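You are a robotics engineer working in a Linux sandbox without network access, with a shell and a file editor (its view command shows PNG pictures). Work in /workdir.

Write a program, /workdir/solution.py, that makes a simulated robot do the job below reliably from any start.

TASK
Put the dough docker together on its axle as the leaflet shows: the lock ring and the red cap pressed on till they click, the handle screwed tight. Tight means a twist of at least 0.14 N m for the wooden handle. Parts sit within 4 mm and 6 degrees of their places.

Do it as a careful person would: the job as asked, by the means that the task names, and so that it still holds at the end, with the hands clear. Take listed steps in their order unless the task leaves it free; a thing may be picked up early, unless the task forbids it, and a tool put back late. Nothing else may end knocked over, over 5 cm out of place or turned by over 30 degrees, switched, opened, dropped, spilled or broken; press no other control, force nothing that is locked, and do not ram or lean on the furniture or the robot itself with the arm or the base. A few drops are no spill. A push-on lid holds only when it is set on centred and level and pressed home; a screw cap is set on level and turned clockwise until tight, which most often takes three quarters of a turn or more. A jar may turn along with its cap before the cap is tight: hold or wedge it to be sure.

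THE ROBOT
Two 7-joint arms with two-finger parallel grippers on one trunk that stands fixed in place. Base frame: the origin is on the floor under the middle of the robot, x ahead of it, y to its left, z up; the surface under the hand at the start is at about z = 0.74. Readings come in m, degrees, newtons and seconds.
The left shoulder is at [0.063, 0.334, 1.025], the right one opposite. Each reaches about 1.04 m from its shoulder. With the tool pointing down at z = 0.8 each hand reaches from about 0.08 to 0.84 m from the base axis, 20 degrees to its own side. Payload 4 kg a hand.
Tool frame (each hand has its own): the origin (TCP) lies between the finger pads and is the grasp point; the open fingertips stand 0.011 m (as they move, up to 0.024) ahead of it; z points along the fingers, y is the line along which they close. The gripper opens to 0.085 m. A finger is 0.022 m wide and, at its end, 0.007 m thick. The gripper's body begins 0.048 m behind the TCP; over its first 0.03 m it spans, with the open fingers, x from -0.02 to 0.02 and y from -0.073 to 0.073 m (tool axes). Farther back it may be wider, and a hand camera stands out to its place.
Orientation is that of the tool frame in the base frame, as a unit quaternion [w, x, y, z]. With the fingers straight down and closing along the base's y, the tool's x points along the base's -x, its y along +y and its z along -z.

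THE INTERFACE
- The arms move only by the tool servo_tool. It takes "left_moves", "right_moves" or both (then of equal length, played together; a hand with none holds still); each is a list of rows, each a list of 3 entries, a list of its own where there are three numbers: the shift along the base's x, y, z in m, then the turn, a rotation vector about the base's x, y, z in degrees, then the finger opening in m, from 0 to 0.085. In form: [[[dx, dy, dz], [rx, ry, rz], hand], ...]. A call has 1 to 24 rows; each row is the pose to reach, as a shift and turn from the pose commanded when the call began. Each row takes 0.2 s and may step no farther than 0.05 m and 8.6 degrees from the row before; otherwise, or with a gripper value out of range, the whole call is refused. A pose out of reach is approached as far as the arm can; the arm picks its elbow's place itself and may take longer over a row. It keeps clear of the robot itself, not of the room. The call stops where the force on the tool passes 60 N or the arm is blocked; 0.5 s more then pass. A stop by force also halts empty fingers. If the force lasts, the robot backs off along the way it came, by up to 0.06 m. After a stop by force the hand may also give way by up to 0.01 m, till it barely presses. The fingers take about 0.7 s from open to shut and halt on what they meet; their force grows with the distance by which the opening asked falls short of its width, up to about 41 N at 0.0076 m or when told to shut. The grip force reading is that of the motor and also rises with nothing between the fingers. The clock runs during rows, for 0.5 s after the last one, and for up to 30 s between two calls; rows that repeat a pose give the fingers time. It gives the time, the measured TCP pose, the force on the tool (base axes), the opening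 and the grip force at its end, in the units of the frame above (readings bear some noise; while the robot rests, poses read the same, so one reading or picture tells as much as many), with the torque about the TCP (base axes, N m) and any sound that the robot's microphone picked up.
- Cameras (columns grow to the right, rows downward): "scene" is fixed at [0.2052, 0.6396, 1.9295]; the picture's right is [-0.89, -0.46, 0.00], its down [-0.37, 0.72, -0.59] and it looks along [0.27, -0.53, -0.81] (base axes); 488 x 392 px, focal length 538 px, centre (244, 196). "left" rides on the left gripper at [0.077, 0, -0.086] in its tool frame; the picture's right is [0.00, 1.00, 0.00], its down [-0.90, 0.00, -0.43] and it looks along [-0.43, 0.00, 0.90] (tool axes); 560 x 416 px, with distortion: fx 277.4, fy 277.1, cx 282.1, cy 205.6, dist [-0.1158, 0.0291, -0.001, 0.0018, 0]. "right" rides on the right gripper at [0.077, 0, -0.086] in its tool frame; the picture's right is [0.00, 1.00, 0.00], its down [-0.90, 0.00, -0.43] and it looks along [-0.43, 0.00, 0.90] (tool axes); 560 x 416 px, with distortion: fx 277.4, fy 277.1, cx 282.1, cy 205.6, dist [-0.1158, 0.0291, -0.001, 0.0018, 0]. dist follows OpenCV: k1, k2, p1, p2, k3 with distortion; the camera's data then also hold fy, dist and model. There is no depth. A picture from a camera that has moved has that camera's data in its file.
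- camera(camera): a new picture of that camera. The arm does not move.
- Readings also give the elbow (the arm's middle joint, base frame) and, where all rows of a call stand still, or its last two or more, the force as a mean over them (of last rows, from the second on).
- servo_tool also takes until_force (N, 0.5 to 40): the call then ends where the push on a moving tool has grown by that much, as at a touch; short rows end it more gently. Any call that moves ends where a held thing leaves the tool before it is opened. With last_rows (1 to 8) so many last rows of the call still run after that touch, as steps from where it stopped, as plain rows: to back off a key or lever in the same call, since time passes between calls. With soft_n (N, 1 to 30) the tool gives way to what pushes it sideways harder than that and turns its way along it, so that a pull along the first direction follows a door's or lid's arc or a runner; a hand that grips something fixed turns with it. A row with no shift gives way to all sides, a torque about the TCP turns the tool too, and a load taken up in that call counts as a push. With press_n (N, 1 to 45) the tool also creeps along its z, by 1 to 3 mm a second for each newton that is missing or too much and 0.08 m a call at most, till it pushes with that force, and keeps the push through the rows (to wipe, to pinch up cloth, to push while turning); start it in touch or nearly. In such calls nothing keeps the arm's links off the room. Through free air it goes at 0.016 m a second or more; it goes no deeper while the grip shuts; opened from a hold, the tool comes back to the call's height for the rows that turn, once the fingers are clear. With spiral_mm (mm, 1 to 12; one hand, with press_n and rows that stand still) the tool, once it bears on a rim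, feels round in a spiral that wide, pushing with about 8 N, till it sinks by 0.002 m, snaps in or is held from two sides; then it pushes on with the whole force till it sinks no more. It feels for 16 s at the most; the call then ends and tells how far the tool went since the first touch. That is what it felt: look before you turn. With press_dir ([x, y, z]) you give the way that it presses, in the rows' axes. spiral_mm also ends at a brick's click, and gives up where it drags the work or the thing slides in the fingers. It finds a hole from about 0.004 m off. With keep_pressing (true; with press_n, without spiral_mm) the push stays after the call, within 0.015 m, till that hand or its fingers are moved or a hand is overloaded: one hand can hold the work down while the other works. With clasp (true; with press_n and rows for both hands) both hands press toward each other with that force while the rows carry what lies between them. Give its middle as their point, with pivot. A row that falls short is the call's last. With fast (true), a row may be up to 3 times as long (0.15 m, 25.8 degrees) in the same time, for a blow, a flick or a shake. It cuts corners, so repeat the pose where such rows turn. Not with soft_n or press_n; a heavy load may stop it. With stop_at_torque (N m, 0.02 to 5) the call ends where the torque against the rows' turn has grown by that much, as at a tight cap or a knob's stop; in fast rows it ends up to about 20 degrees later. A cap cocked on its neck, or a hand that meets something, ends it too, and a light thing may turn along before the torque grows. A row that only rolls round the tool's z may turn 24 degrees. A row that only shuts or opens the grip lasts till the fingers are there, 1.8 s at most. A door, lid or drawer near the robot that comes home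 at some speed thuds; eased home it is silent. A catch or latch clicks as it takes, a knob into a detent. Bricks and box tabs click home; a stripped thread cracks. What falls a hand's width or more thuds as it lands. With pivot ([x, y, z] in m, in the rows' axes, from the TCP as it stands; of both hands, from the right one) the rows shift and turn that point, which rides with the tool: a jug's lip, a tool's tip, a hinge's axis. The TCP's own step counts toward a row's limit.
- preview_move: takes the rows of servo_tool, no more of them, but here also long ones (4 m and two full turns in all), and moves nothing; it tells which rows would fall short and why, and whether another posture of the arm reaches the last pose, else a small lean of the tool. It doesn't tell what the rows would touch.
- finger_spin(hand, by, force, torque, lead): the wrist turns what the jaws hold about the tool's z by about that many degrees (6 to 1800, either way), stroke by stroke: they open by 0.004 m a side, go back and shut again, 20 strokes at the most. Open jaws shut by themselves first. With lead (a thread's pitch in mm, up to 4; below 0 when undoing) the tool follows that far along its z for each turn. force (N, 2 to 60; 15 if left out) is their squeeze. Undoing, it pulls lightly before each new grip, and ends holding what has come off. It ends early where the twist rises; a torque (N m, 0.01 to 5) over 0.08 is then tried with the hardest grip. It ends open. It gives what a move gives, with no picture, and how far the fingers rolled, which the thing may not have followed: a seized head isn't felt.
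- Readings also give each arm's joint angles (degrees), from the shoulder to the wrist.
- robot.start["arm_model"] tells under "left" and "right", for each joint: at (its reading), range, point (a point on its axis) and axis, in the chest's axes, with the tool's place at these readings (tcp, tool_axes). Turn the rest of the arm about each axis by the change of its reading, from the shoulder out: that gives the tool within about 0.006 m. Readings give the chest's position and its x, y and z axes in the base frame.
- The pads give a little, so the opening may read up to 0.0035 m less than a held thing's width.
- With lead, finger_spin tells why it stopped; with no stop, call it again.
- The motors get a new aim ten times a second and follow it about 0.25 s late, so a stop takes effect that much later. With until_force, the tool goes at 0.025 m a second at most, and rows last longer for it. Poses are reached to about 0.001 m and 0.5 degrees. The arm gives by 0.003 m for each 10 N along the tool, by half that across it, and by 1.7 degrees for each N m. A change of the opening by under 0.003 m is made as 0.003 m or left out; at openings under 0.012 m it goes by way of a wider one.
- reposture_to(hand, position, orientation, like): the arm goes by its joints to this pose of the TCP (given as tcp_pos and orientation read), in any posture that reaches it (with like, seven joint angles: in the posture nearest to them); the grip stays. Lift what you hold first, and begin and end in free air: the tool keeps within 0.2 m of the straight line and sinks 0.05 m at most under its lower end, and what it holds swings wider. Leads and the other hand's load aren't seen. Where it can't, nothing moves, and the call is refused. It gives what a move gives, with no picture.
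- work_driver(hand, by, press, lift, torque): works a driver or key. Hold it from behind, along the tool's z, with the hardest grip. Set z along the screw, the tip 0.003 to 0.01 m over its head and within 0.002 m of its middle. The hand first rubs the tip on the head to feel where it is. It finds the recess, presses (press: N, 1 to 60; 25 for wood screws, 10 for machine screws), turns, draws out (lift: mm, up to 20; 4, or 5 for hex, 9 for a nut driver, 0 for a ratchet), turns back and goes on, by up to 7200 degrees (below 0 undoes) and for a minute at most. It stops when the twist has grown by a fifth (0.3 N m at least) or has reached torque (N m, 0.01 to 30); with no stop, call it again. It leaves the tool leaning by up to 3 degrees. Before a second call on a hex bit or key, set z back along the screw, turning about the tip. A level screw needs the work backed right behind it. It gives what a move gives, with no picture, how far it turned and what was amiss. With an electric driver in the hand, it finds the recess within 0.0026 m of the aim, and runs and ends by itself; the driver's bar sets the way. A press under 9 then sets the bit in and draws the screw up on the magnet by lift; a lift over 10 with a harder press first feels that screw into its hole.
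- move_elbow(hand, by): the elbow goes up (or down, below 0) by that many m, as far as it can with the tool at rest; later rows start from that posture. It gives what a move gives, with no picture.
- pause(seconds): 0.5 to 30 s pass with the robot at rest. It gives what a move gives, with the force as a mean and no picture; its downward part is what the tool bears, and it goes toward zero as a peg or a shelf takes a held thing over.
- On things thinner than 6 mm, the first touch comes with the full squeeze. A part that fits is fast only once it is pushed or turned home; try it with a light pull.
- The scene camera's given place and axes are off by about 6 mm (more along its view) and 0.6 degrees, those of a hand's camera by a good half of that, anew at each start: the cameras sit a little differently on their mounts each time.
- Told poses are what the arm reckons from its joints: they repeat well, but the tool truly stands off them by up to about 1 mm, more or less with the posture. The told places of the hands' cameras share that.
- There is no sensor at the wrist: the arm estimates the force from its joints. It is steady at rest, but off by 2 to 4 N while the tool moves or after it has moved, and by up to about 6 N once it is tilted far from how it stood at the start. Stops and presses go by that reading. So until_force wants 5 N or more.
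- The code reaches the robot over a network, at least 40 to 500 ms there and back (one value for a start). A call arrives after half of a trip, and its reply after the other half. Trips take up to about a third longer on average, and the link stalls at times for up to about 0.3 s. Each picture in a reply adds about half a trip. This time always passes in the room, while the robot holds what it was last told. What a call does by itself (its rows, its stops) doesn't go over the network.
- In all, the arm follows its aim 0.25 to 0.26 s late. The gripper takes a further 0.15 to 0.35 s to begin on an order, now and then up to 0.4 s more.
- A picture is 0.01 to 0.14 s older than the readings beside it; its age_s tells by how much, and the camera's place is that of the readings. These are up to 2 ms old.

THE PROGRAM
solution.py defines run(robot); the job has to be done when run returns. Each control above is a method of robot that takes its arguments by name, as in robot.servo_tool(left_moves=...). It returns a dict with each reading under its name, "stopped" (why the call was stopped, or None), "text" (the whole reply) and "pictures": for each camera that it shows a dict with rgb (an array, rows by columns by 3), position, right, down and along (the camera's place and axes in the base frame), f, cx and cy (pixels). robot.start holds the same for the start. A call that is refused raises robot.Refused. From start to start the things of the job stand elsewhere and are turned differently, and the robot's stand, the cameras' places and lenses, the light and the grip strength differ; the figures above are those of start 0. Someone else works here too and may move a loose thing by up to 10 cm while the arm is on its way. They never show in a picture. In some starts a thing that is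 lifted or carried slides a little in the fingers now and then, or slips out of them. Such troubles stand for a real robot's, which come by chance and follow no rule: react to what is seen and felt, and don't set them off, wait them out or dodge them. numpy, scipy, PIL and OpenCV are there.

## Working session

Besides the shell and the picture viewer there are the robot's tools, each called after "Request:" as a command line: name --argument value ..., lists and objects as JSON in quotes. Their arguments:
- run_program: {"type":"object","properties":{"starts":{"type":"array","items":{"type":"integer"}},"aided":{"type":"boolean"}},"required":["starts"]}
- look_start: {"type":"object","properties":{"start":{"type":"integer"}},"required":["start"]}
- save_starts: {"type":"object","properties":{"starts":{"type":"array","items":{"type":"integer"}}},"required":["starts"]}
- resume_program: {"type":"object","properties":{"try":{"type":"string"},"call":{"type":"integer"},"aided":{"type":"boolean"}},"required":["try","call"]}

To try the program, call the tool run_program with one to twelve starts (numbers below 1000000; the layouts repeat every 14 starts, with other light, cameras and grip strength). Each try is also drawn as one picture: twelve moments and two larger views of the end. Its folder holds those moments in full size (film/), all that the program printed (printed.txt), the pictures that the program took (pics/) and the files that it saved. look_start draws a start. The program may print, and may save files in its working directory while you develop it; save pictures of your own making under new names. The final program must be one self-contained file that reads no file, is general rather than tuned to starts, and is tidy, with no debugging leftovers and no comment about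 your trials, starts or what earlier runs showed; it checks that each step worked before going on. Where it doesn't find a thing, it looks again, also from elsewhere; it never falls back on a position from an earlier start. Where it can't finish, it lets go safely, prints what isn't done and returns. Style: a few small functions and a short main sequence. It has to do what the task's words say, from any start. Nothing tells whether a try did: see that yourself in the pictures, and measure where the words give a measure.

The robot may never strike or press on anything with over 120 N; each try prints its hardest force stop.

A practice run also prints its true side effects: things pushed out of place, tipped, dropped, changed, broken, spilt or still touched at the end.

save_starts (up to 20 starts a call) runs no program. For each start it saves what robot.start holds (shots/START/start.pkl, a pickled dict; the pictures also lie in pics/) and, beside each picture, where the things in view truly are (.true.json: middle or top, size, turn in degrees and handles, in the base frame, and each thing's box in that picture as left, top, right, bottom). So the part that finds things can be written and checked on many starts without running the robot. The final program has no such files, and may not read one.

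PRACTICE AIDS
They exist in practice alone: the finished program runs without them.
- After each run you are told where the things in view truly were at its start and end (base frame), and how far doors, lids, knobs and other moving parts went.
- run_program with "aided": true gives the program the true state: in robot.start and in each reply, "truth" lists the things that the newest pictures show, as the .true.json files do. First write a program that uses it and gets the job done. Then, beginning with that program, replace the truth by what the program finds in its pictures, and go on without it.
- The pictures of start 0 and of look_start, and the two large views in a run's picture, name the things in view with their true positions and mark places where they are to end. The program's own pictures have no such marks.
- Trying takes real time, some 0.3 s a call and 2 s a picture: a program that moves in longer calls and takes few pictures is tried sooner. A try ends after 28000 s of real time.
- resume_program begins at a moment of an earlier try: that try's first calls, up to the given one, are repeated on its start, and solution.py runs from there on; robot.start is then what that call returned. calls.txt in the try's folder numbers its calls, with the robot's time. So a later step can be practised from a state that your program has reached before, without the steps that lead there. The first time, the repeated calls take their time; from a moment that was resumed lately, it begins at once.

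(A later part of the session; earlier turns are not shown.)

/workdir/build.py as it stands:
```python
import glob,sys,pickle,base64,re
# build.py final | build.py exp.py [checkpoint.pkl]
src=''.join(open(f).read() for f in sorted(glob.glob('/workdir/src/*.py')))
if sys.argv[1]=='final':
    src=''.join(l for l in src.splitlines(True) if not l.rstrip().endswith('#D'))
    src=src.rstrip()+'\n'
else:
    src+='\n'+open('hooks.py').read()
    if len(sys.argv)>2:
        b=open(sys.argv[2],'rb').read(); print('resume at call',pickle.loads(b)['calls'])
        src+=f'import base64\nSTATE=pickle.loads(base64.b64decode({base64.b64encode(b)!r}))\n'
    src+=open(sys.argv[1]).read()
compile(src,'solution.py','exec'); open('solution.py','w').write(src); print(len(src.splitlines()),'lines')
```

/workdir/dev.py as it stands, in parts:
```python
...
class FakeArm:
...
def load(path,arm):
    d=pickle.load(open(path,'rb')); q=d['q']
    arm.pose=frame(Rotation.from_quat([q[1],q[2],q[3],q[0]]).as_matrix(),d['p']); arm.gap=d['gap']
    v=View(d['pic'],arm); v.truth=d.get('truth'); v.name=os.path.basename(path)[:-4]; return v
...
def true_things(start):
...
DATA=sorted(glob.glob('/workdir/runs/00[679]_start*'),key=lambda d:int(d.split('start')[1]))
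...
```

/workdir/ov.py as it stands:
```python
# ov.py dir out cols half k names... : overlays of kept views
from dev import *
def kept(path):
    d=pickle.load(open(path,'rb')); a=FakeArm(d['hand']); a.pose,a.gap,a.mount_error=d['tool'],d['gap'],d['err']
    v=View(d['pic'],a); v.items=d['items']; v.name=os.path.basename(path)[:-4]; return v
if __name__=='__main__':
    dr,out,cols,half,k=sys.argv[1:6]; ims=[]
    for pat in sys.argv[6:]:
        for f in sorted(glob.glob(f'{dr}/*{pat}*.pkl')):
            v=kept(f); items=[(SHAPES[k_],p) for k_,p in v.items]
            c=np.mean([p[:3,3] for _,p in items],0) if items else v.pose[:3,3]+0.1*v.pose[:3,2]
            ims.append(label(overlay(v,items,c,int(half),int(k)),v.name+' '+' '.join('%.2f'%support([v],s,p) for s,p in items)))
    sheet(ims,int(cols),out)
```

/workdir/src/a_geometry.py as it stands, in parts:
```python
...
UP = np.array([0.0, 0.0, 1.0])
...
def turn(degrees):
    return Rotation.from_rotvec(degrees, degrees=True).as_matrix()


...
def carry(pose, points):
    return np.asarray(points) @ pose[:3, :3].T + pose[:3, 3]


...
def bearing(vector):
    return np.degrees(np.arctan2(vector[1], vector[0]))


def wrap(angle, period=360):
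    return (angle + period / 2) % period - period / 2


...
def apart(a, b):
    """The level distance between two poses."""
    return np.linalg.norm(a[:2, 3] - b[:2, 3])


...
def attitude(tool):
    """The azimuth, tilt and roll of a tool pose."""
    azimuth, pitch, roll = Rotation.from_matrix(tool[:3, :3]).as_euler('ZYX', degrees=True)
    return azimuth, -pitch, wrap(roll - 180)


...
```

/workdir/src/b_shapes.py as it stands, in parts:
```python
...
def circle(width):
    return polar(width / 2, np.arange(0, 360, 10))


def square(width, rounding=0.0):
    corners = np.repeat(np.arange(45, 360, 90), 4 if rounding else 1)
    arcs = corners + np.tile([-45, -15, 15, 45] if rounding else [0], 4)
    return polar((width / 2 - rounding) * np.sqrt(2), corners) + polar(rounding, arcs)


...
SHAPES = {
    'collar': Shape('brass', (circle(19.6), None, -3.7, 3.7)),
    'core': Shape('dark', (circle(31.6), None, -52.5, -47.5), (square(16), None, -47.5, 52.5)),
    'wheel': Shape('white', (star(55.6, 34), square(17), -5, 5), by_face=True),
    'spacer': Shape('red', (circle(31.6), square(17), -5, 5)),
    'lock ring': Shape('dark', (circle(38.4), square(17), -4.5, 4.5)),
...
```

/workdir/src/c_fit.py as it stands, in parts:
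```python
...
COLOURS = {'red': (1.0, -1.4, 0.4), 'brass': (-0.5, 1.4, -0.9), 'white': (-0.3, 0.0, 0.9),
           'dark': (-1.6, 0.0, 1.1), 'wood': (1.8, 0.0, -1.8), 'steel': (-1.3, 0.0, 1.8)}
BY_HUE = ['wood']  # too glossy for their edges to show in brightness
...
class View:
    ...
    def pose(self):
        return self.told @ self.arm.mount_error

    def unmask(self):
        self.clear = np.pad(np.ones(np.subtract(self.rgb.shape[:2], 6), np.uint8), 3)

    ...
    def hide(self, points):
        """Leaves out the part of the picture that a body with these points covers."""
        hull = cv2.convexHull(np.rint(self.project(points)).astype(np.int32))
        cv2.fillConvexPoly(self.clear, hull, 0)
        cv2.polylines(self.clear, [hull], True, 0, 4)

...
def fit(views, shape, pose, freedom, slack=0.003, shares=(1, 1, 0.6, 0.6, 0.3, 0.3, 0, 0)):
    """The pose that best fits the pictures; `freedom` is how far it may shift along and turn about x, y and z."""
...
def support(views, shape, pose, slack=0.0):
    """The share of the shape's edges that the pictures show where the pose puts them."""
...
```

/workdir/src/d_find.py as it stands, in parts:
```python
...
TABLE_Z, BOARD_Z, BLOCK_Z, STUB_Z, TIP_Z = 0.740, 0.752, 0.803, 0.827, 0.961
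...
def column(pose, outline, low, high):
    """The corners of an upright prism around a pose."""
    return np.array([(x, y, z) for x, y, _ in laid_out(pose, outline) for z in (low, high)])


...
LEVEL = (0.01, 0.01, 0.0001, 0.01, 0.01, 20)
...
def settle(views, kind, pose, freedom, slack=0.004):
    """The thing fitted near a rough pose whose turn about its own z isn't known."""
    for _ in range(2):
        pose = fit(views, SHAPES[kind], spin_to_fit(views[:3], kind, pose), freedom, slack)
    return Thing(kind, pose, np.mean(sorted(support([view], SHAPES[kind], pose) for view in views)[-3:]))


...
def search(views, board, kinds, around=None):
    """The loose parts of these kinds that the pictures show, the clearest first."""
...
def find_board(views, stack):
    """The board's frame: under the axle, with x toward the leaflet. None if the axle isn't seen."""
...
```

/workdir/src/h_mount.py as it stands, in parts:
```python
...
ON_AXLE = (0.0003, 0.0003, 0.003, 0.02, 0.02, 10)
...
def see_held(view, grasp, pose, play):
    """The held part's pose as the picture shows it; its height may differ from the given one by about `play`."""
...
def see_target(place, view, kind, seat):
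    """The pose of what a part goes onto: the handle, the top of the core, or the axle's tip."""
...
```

View /workdir/v/a.png

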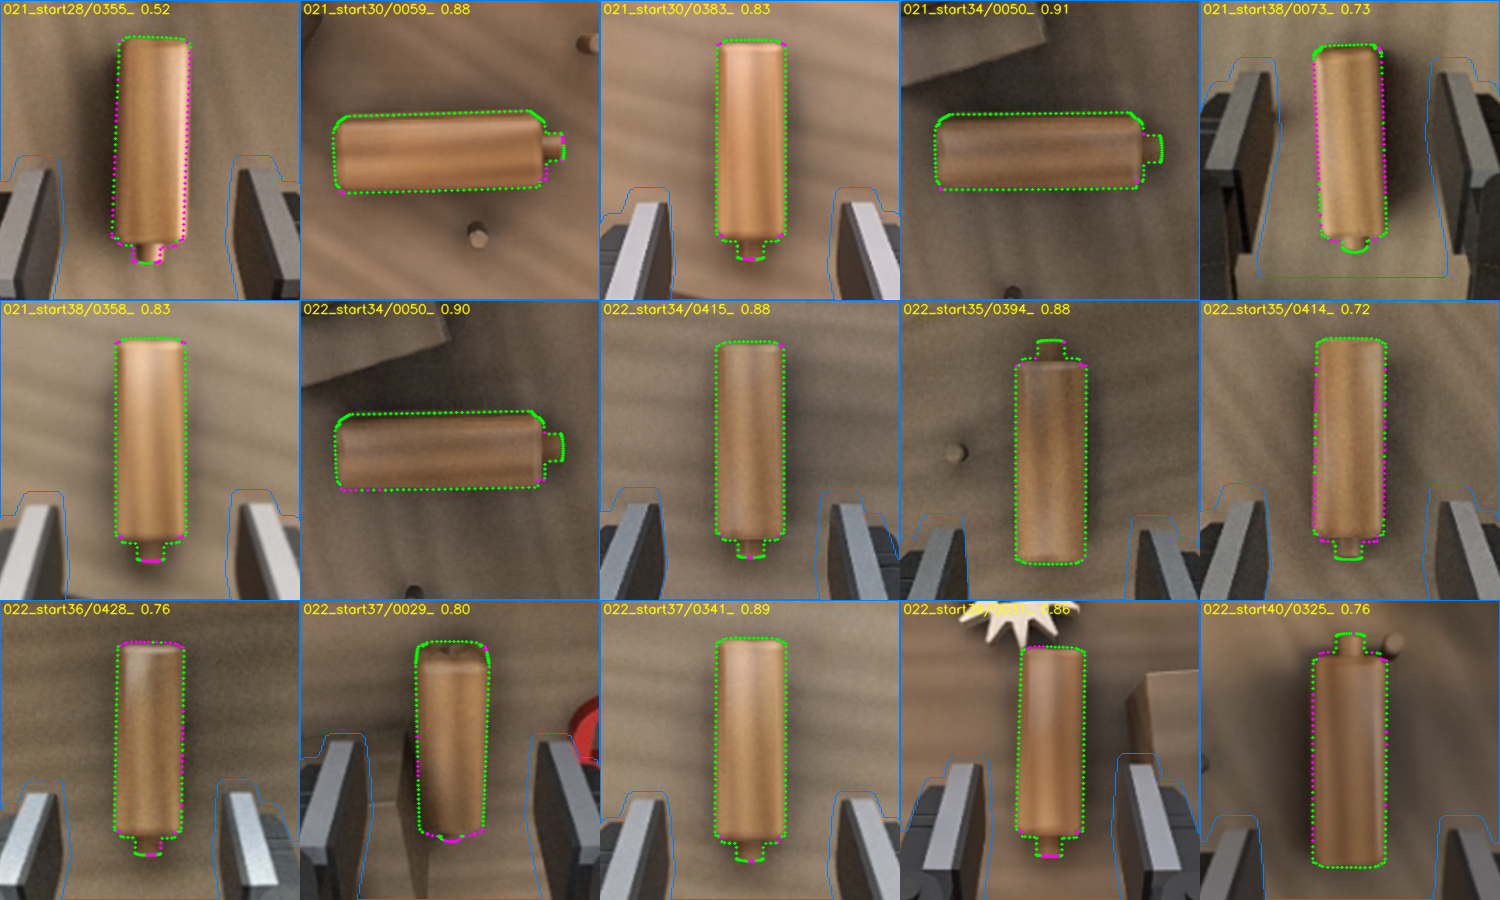

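```bash
cd /workdir && cat > t26.py <<'EOF'
from ov import *
from multiprocessing import Pool
cal=pickle.load(open('cal.pkl','rb')); F=pickle.load(open('found.pkl','rb'))
def one(b):
    cv2.setNumThreads(1)
    COLOURS['wood']=(1.8+b,b,-1.8+b); o=f'b {b}\n'
    for tag in ('hover','sight','after'):
        q=[]
        for f in sorted(glob.glob(f'runs/02[124]_*/*{tag}.pkl')):
            v=kept(f); k,p=v.items[0]
            if k=='handle':
                if tag=='sight': v.unmask()
                p2=fit([v],SHAPES[k],p,LEVEL); q.append((support([v],SHAPES[k],p2),apart(p,p2)*1000))
        q=np.array(q); o+=f'  {tag} q {np.sort(q[:,0])[:4].round(2)} mean {q[:,0].mean():.2f} moved {q[:,1].max():.1f}\n'
    r=[];fa=[];bd=[]
    for d in DATA:
        T=true_things(int(d.split('start')[1])); t=[t for k,t in T if k=='handle'][0]; ax=[t for k,t in T if k=='axle'][0]
        arms={h:FakeArm(h) for h in('left','right')}
        for h in arms: arms[h].mount_error=cal[d][h]
        V=[load(f'{d}/sv_{h}{i}.pkl',arms[h]) for h in arms for i in range(5)]
        B=find_board(V,[]); bd.append(np.linalg.norm(B[:2,3]-ax['centre'][:2])*1000)
        for v in V: v.hide(column(B, square(0.064), BOARD_Z, BLOCK_Z)); v.hide(column(B, circle(0.008), BLOCK_Z, TIP_Z))
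        th=search(V,B,['handle']); e=lambda x:np.linalg.norm(x.pose[:3,3]-t['centre'])
        r+= [(round(float(x.quality),2),round(e(x)*1000),round(wrap(bearing(x.pose[:,2])-t['yaw']))) for x in th if e(x)<0.02] or [None]
        fa+=[round(float(x.quality),2) for x in th if e(x)>0.02]
    return o+f'  {r}\n  false {fa} board {max(bd):.1f}'
with Pool(2) as p:
    for o in p.map(one,[0,0.12,0.25,0.4],1): print(o)
EOF
time python3 t26.py
```

```text
b 0
  hover q [0.69 0.72 0.72 0.73] mean 0.85 moved 1.7
  sight q [0.52 0.62 0.63 0.63] mean 0.67 moved 0.4
  after q [0.69 0.7  0.73 0.73] mean 0.78 moved 1.7
  [(0.5, 5, 8), (0.84, 2, 0), (0.82, 2, -2), (0.64, 2, 0), (0.7, 1, 0), (0.91, 1, 0), (0.89, 1, 0), (0.86, 1, 1), (0.84, 1, -1), (0.85, 1, 0), (0.89, 1, -1), (0.76, 1, 1), (0.68, 1, 0)]
  false [0.55, 0.63, 0.51, 0.48, 0.59, 0.75, 0.65, 0.54, 0.52, 0.51, 0.51, 0.56, 0.67, 0.6, 0.48] board 1.9
b 0.12
  hover q [0.82 0.83 0.83 0.83] mean 0.92 moved 1.3
  sight q [0.5  0.66 0.67 0.67] mean 0.69 moved 0.7
  after q [0.66 0.67 0.76 0.78] mean 0.81 moved 2.0
  [(0.6, 1, 2), (0.88, 1, 0), (0.86, 2, -1), (0.81, 1, 0), (0.8, 2, 0), (0.92, 1, 0), (0.91, 1, 0), (0.89, 1, 1), (0.9, 1, -1), (0.92, 1, -1), (0.92, 1, -1), (0.87, 2, 0), (0.79, 0, 0)]
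  false [0.61, 0.57, 0.57, 0.52, 0.5, 0.5, 0.47] board 1.8
b 0.25
  hover q [0.8  0.82 0.85 0.87] mean 0.92 moved 1.0
  sight q [0.57 0.58 0.68 0.72] mean 0.71 moved 1.6
  after q [0.7  0.72 0.76 0.8 ] mean 0.83 moved 2.7
  [(0.64, 1, 2), (0.87, 1, 0), (0.83, 2, -1), (0.88, 0, 0), (0.9, 1, 0), (0.87, 1, 0), (0.88, 0, -1), (0.85, 2, 1), (0.9, 1, 0), (0.91, 1, -1), (0.91, 1, -1), (0.84, 1, -1), (0.84, 0, -1)]
  false [] board 1.7
b 0.4
  hover q [0.75 0.78 0.84 0.84] mean 0.90 moved 1.1
  sight q [0.49 0.65 0.7  0.72] mean 0.71 moved 1.6
  after q [0.71 0.77 0.77 0.78] mean 0.81 moved 2.9
  [(0.71, 2, 1), (0.78, 1, 0), (0.74, 2, 0), (0.86, 0, 0), (0.91, 1, 0), (0.71, 2, 0), (0.79, 0, -1), (0.78, 2, 2), (0.84, 1, 0), (0.83, 1, -1), (0.85, 1, 0), (0.78, 2, 0), (0.82, 1, -1)]
  false [0.67] board 1.6
real	2m31.802s
user	4m46.451s
sys	0m3.909s
```

```bash
cd /workdir && cat > t27.py <<'EOF'
from ov import *
class P: pass
for b in (0,0.12,0.2):
    COLOURS['wood']=(1.8+b,b,-1.8+b); print('b',b)
    for tag,kind in (('sight','handle'),('after','handle'),('sight','cap')):
        o=[]
        for d in sorted(glob.glob('runs/02[124]_*')):
          for f in sorted(glob.glob(f'{d}/*{tag}.pkl'))[::-1]:
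            D=pickle.load(open(f,'rb')); k,p=D['items'][0]
            if k!=kind: continue
            v=kept(f); t=[t for t in D['truth'] if t['name']=='wooden handle']
            if not t: continue
            t=t[0]
            if kind=='cap':
                pl=P(); pl.axle=D['axle']; v.hide(carry(p,SHAPES['cap'].points)); p2=see_target(pl,v,'cap',D['seat'])
                tc=[t for t in D['truth'] if t['name']=='handle cap'][0]; ref=p[:3,3]-tc['centre']
            elif tag=='sight':
                g=P(); g.kind='handle'; g.shape=SHAPES[k]; p2=see_held(v,g,p,1e-5); ref=0
            else: p2=settle([v],k,p,ON_AXLE,0.003).pose; ref=0
            e=turn(-attitude(v.tool)[0]*UP)@(p2[:3,3]-t['centre']-ref)*1000
            o.append(f"{e[0]:.1f},{e[1]:.1f}" if tag=='sight' else f"{e[2]:.1f},{wrap(bearing(p2[:,0])-t['yaw'],90):.0f}"); break
        print('  ',tag,kind,' | '.join(o))
EOF
python3 t27.py
```

```text
b 0
   sight handle 0.7,-0.7 | 0.9,-0.5 | -0.0,-0.3 | 0.4,-1.6 | 1.4,-1.2 | 2.1,-0.3 | 2.2,-0.5 | 1.4,0.3 | 1.1,-1.5 | 2.7,-0.9
   after handle 2.4,3 | -4.2,-3 | -5.3,-17 | -1.7,7 | -1.8,-0 | -6.4,12 | 0.1,5 | -4.9,1 | 2.2,1 | 2.6,8
   sight cap -0.1,0.2 | -0.4,0.1 | 0.1,-0.2 | 0.4,0.6 | 0.4,0.2 | -0.4,-0.6 | 0.2,-0.0 | 1.2,0.8 | 0.3,0.0 | 0.3,0.6
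b 0.12
   sight handle 0.5,-0.4 | 0.7,-0.3 | 0.2,-0.4 | -0.3,-1.4 | 0.6,-0.9 | 2.8,-0.2 | 1.9,-0.2 | 1.3,0.5 | 1.1,-1.0 | 2.3,-0.8
   after handle 1.8,2 | -3.9,-2 | -4.7,-18 | -1.4,3 | -1.9,1 | -5.9,11 | -0.8,2 | -0.9,1 | 1.4,-0 | 1.1,2
   sight cap -0.0,0.1 | -0.2,0.1 | 0.1,-0.3 | 0.4,0.7 | 0.3,0.1 | -0.4,-0.6 | 0.2,-0.0 | 1.0,0.8 | 0.4,0.0 | 0.2,0.5
b 0.2
   sight handle 0.2,-0.4 | -0.1,-0.2 | -0.2,-0.5 | -0.4,-1.3 | 0.4,-0.9 | 2.5,-0.2 | 1.5,-0.2 | 0.9,0.6 | 0.9,-0.9 | 2.2,-0.6
   after handle 0.9,-1 | -3.1,-2 | -2.9,-18 | -1.3,2 | -1.9,1 | -4.2,-1 | -1.0,1 | -1.3,1 | 0.7,-1 | 0.2,0
   sight cap -0.0,0.1 | -0.1,0.2 | 0.0,-0.3 | 0.4,0.8 | 0.3,0.2 | -0.3,-0.7 | 0.1,0.0 | 1.0,0.8 | 0.3,-0.0 | 0.2,0.5
```

```bash
cd /workdir && sed -i "s/'wood': (1.8, 0.0, -1.8)/'wood': (2.0, 0.2, -1.6)/" src/c_fit.py && grep -n "'wood'" src/c_fit.py && rm -rf src_v4 && cp -r src src_v4 && (timeout 400 python3 tb.py 2>&1 | tail -20 | cut -c1-150); python3 build.py x0.py
```

```text
5:           'dark': (-1.6, 0.0, 1.1), 'wood': (2.0, 0.2, -1.6), 'steel': (-1.3, 0.0, 1.8)}
6:BY_HUE = ['wood']  # too glossy for their edges to show in brightness
"""
Traceback (most recent call last):
  File "/workdir/tb.py", line 15, in one
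    st=([s for s in cps if s['calls']<int(g[0].name[:-1])*last] or cps[:1])[-1]
       ~~~~~~~~~~~~~~~~~~~~~~~~~~~~~~~~~~~~~~~~~~~~~~~~~~~~~~~~~~~~~~~~~~~~^^^^
IndexError: list index out of range
"""

The above exception was the direct cause of the following exception:

Traceback (most recent call last):
  File "/workdir/tb.py", line 22, in <module>
    for r in p.imap(one,sorted(glob.glob('runs/02*'))): print(r)
             ~~~~~~^^^^^^^^^^^^^^^^^^^^^^^^^^^^^^^^^^^
IndexError: list index out of range
1614 lines
```

```bash
cd /workdir && sed -i "s#runs/02\*#runs/02[012]*#" tb.py && timeout 500 python3 tb.py 2>&1 | tail -20 | cut -c1-200
```

```text
runs/020_start30 008l 10 stack 0 [ 0.6 -0.2] 0.0
runs/020_start32 008l 10 stack 0 [ 1.6 -0.5] 0.0
runs/020_start38 008l 10 stack 0 [-0.2 -0. ] 0.0
runs/020_start38 393l 10 stack 8 NONE
runs/021_start28 008l 10 stack 0 [0.2 0.3] 0.0
runs/021_start30 008l 10 stack 0 [ 0.6 -0.2] 0.0
runs/021_start34 008l 10 stack 0 [0.5 0.2] 0.0
runs/021_start34 444l 10 stack 12 [1.2 0.1] 0.3
runs/021_start34 532l 10 stack 12 [1.6 0. ] 0.0
runs/021_start34 620l 10 stack 12 [1.9 0.1] 0.3
runs/021_start38 008l 10 stack 0 [ 0.2 -0. ] 0.0
runs/022_start34 008l 10 stack 0 [0.5 0.2] 0.0
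runs/022_start35 008l 10 stack 0 [1.3 0.1] 0.2
runs/022_start35 129l 10 stack 2 [ 2.  -0.2] 0.0
runs/022_start36 008l 10 stack 0 [-0.1  0. ] 0.0
runs/022_start37 008l 10 stack 0 [0.3 0.1] 0.0
runs/022_start37 560l 10 stack 14 [0.6 0.1] 0.0
runs/022_start37 745l 10 stack 14 [0.5 0.3] 0.0
runs/022_start39 008l 10 stack 0 [0.2 0.4] 0.0
runs/022_start40 008l 10 stack 0 [ 1.2 -0.6] 0.0
```

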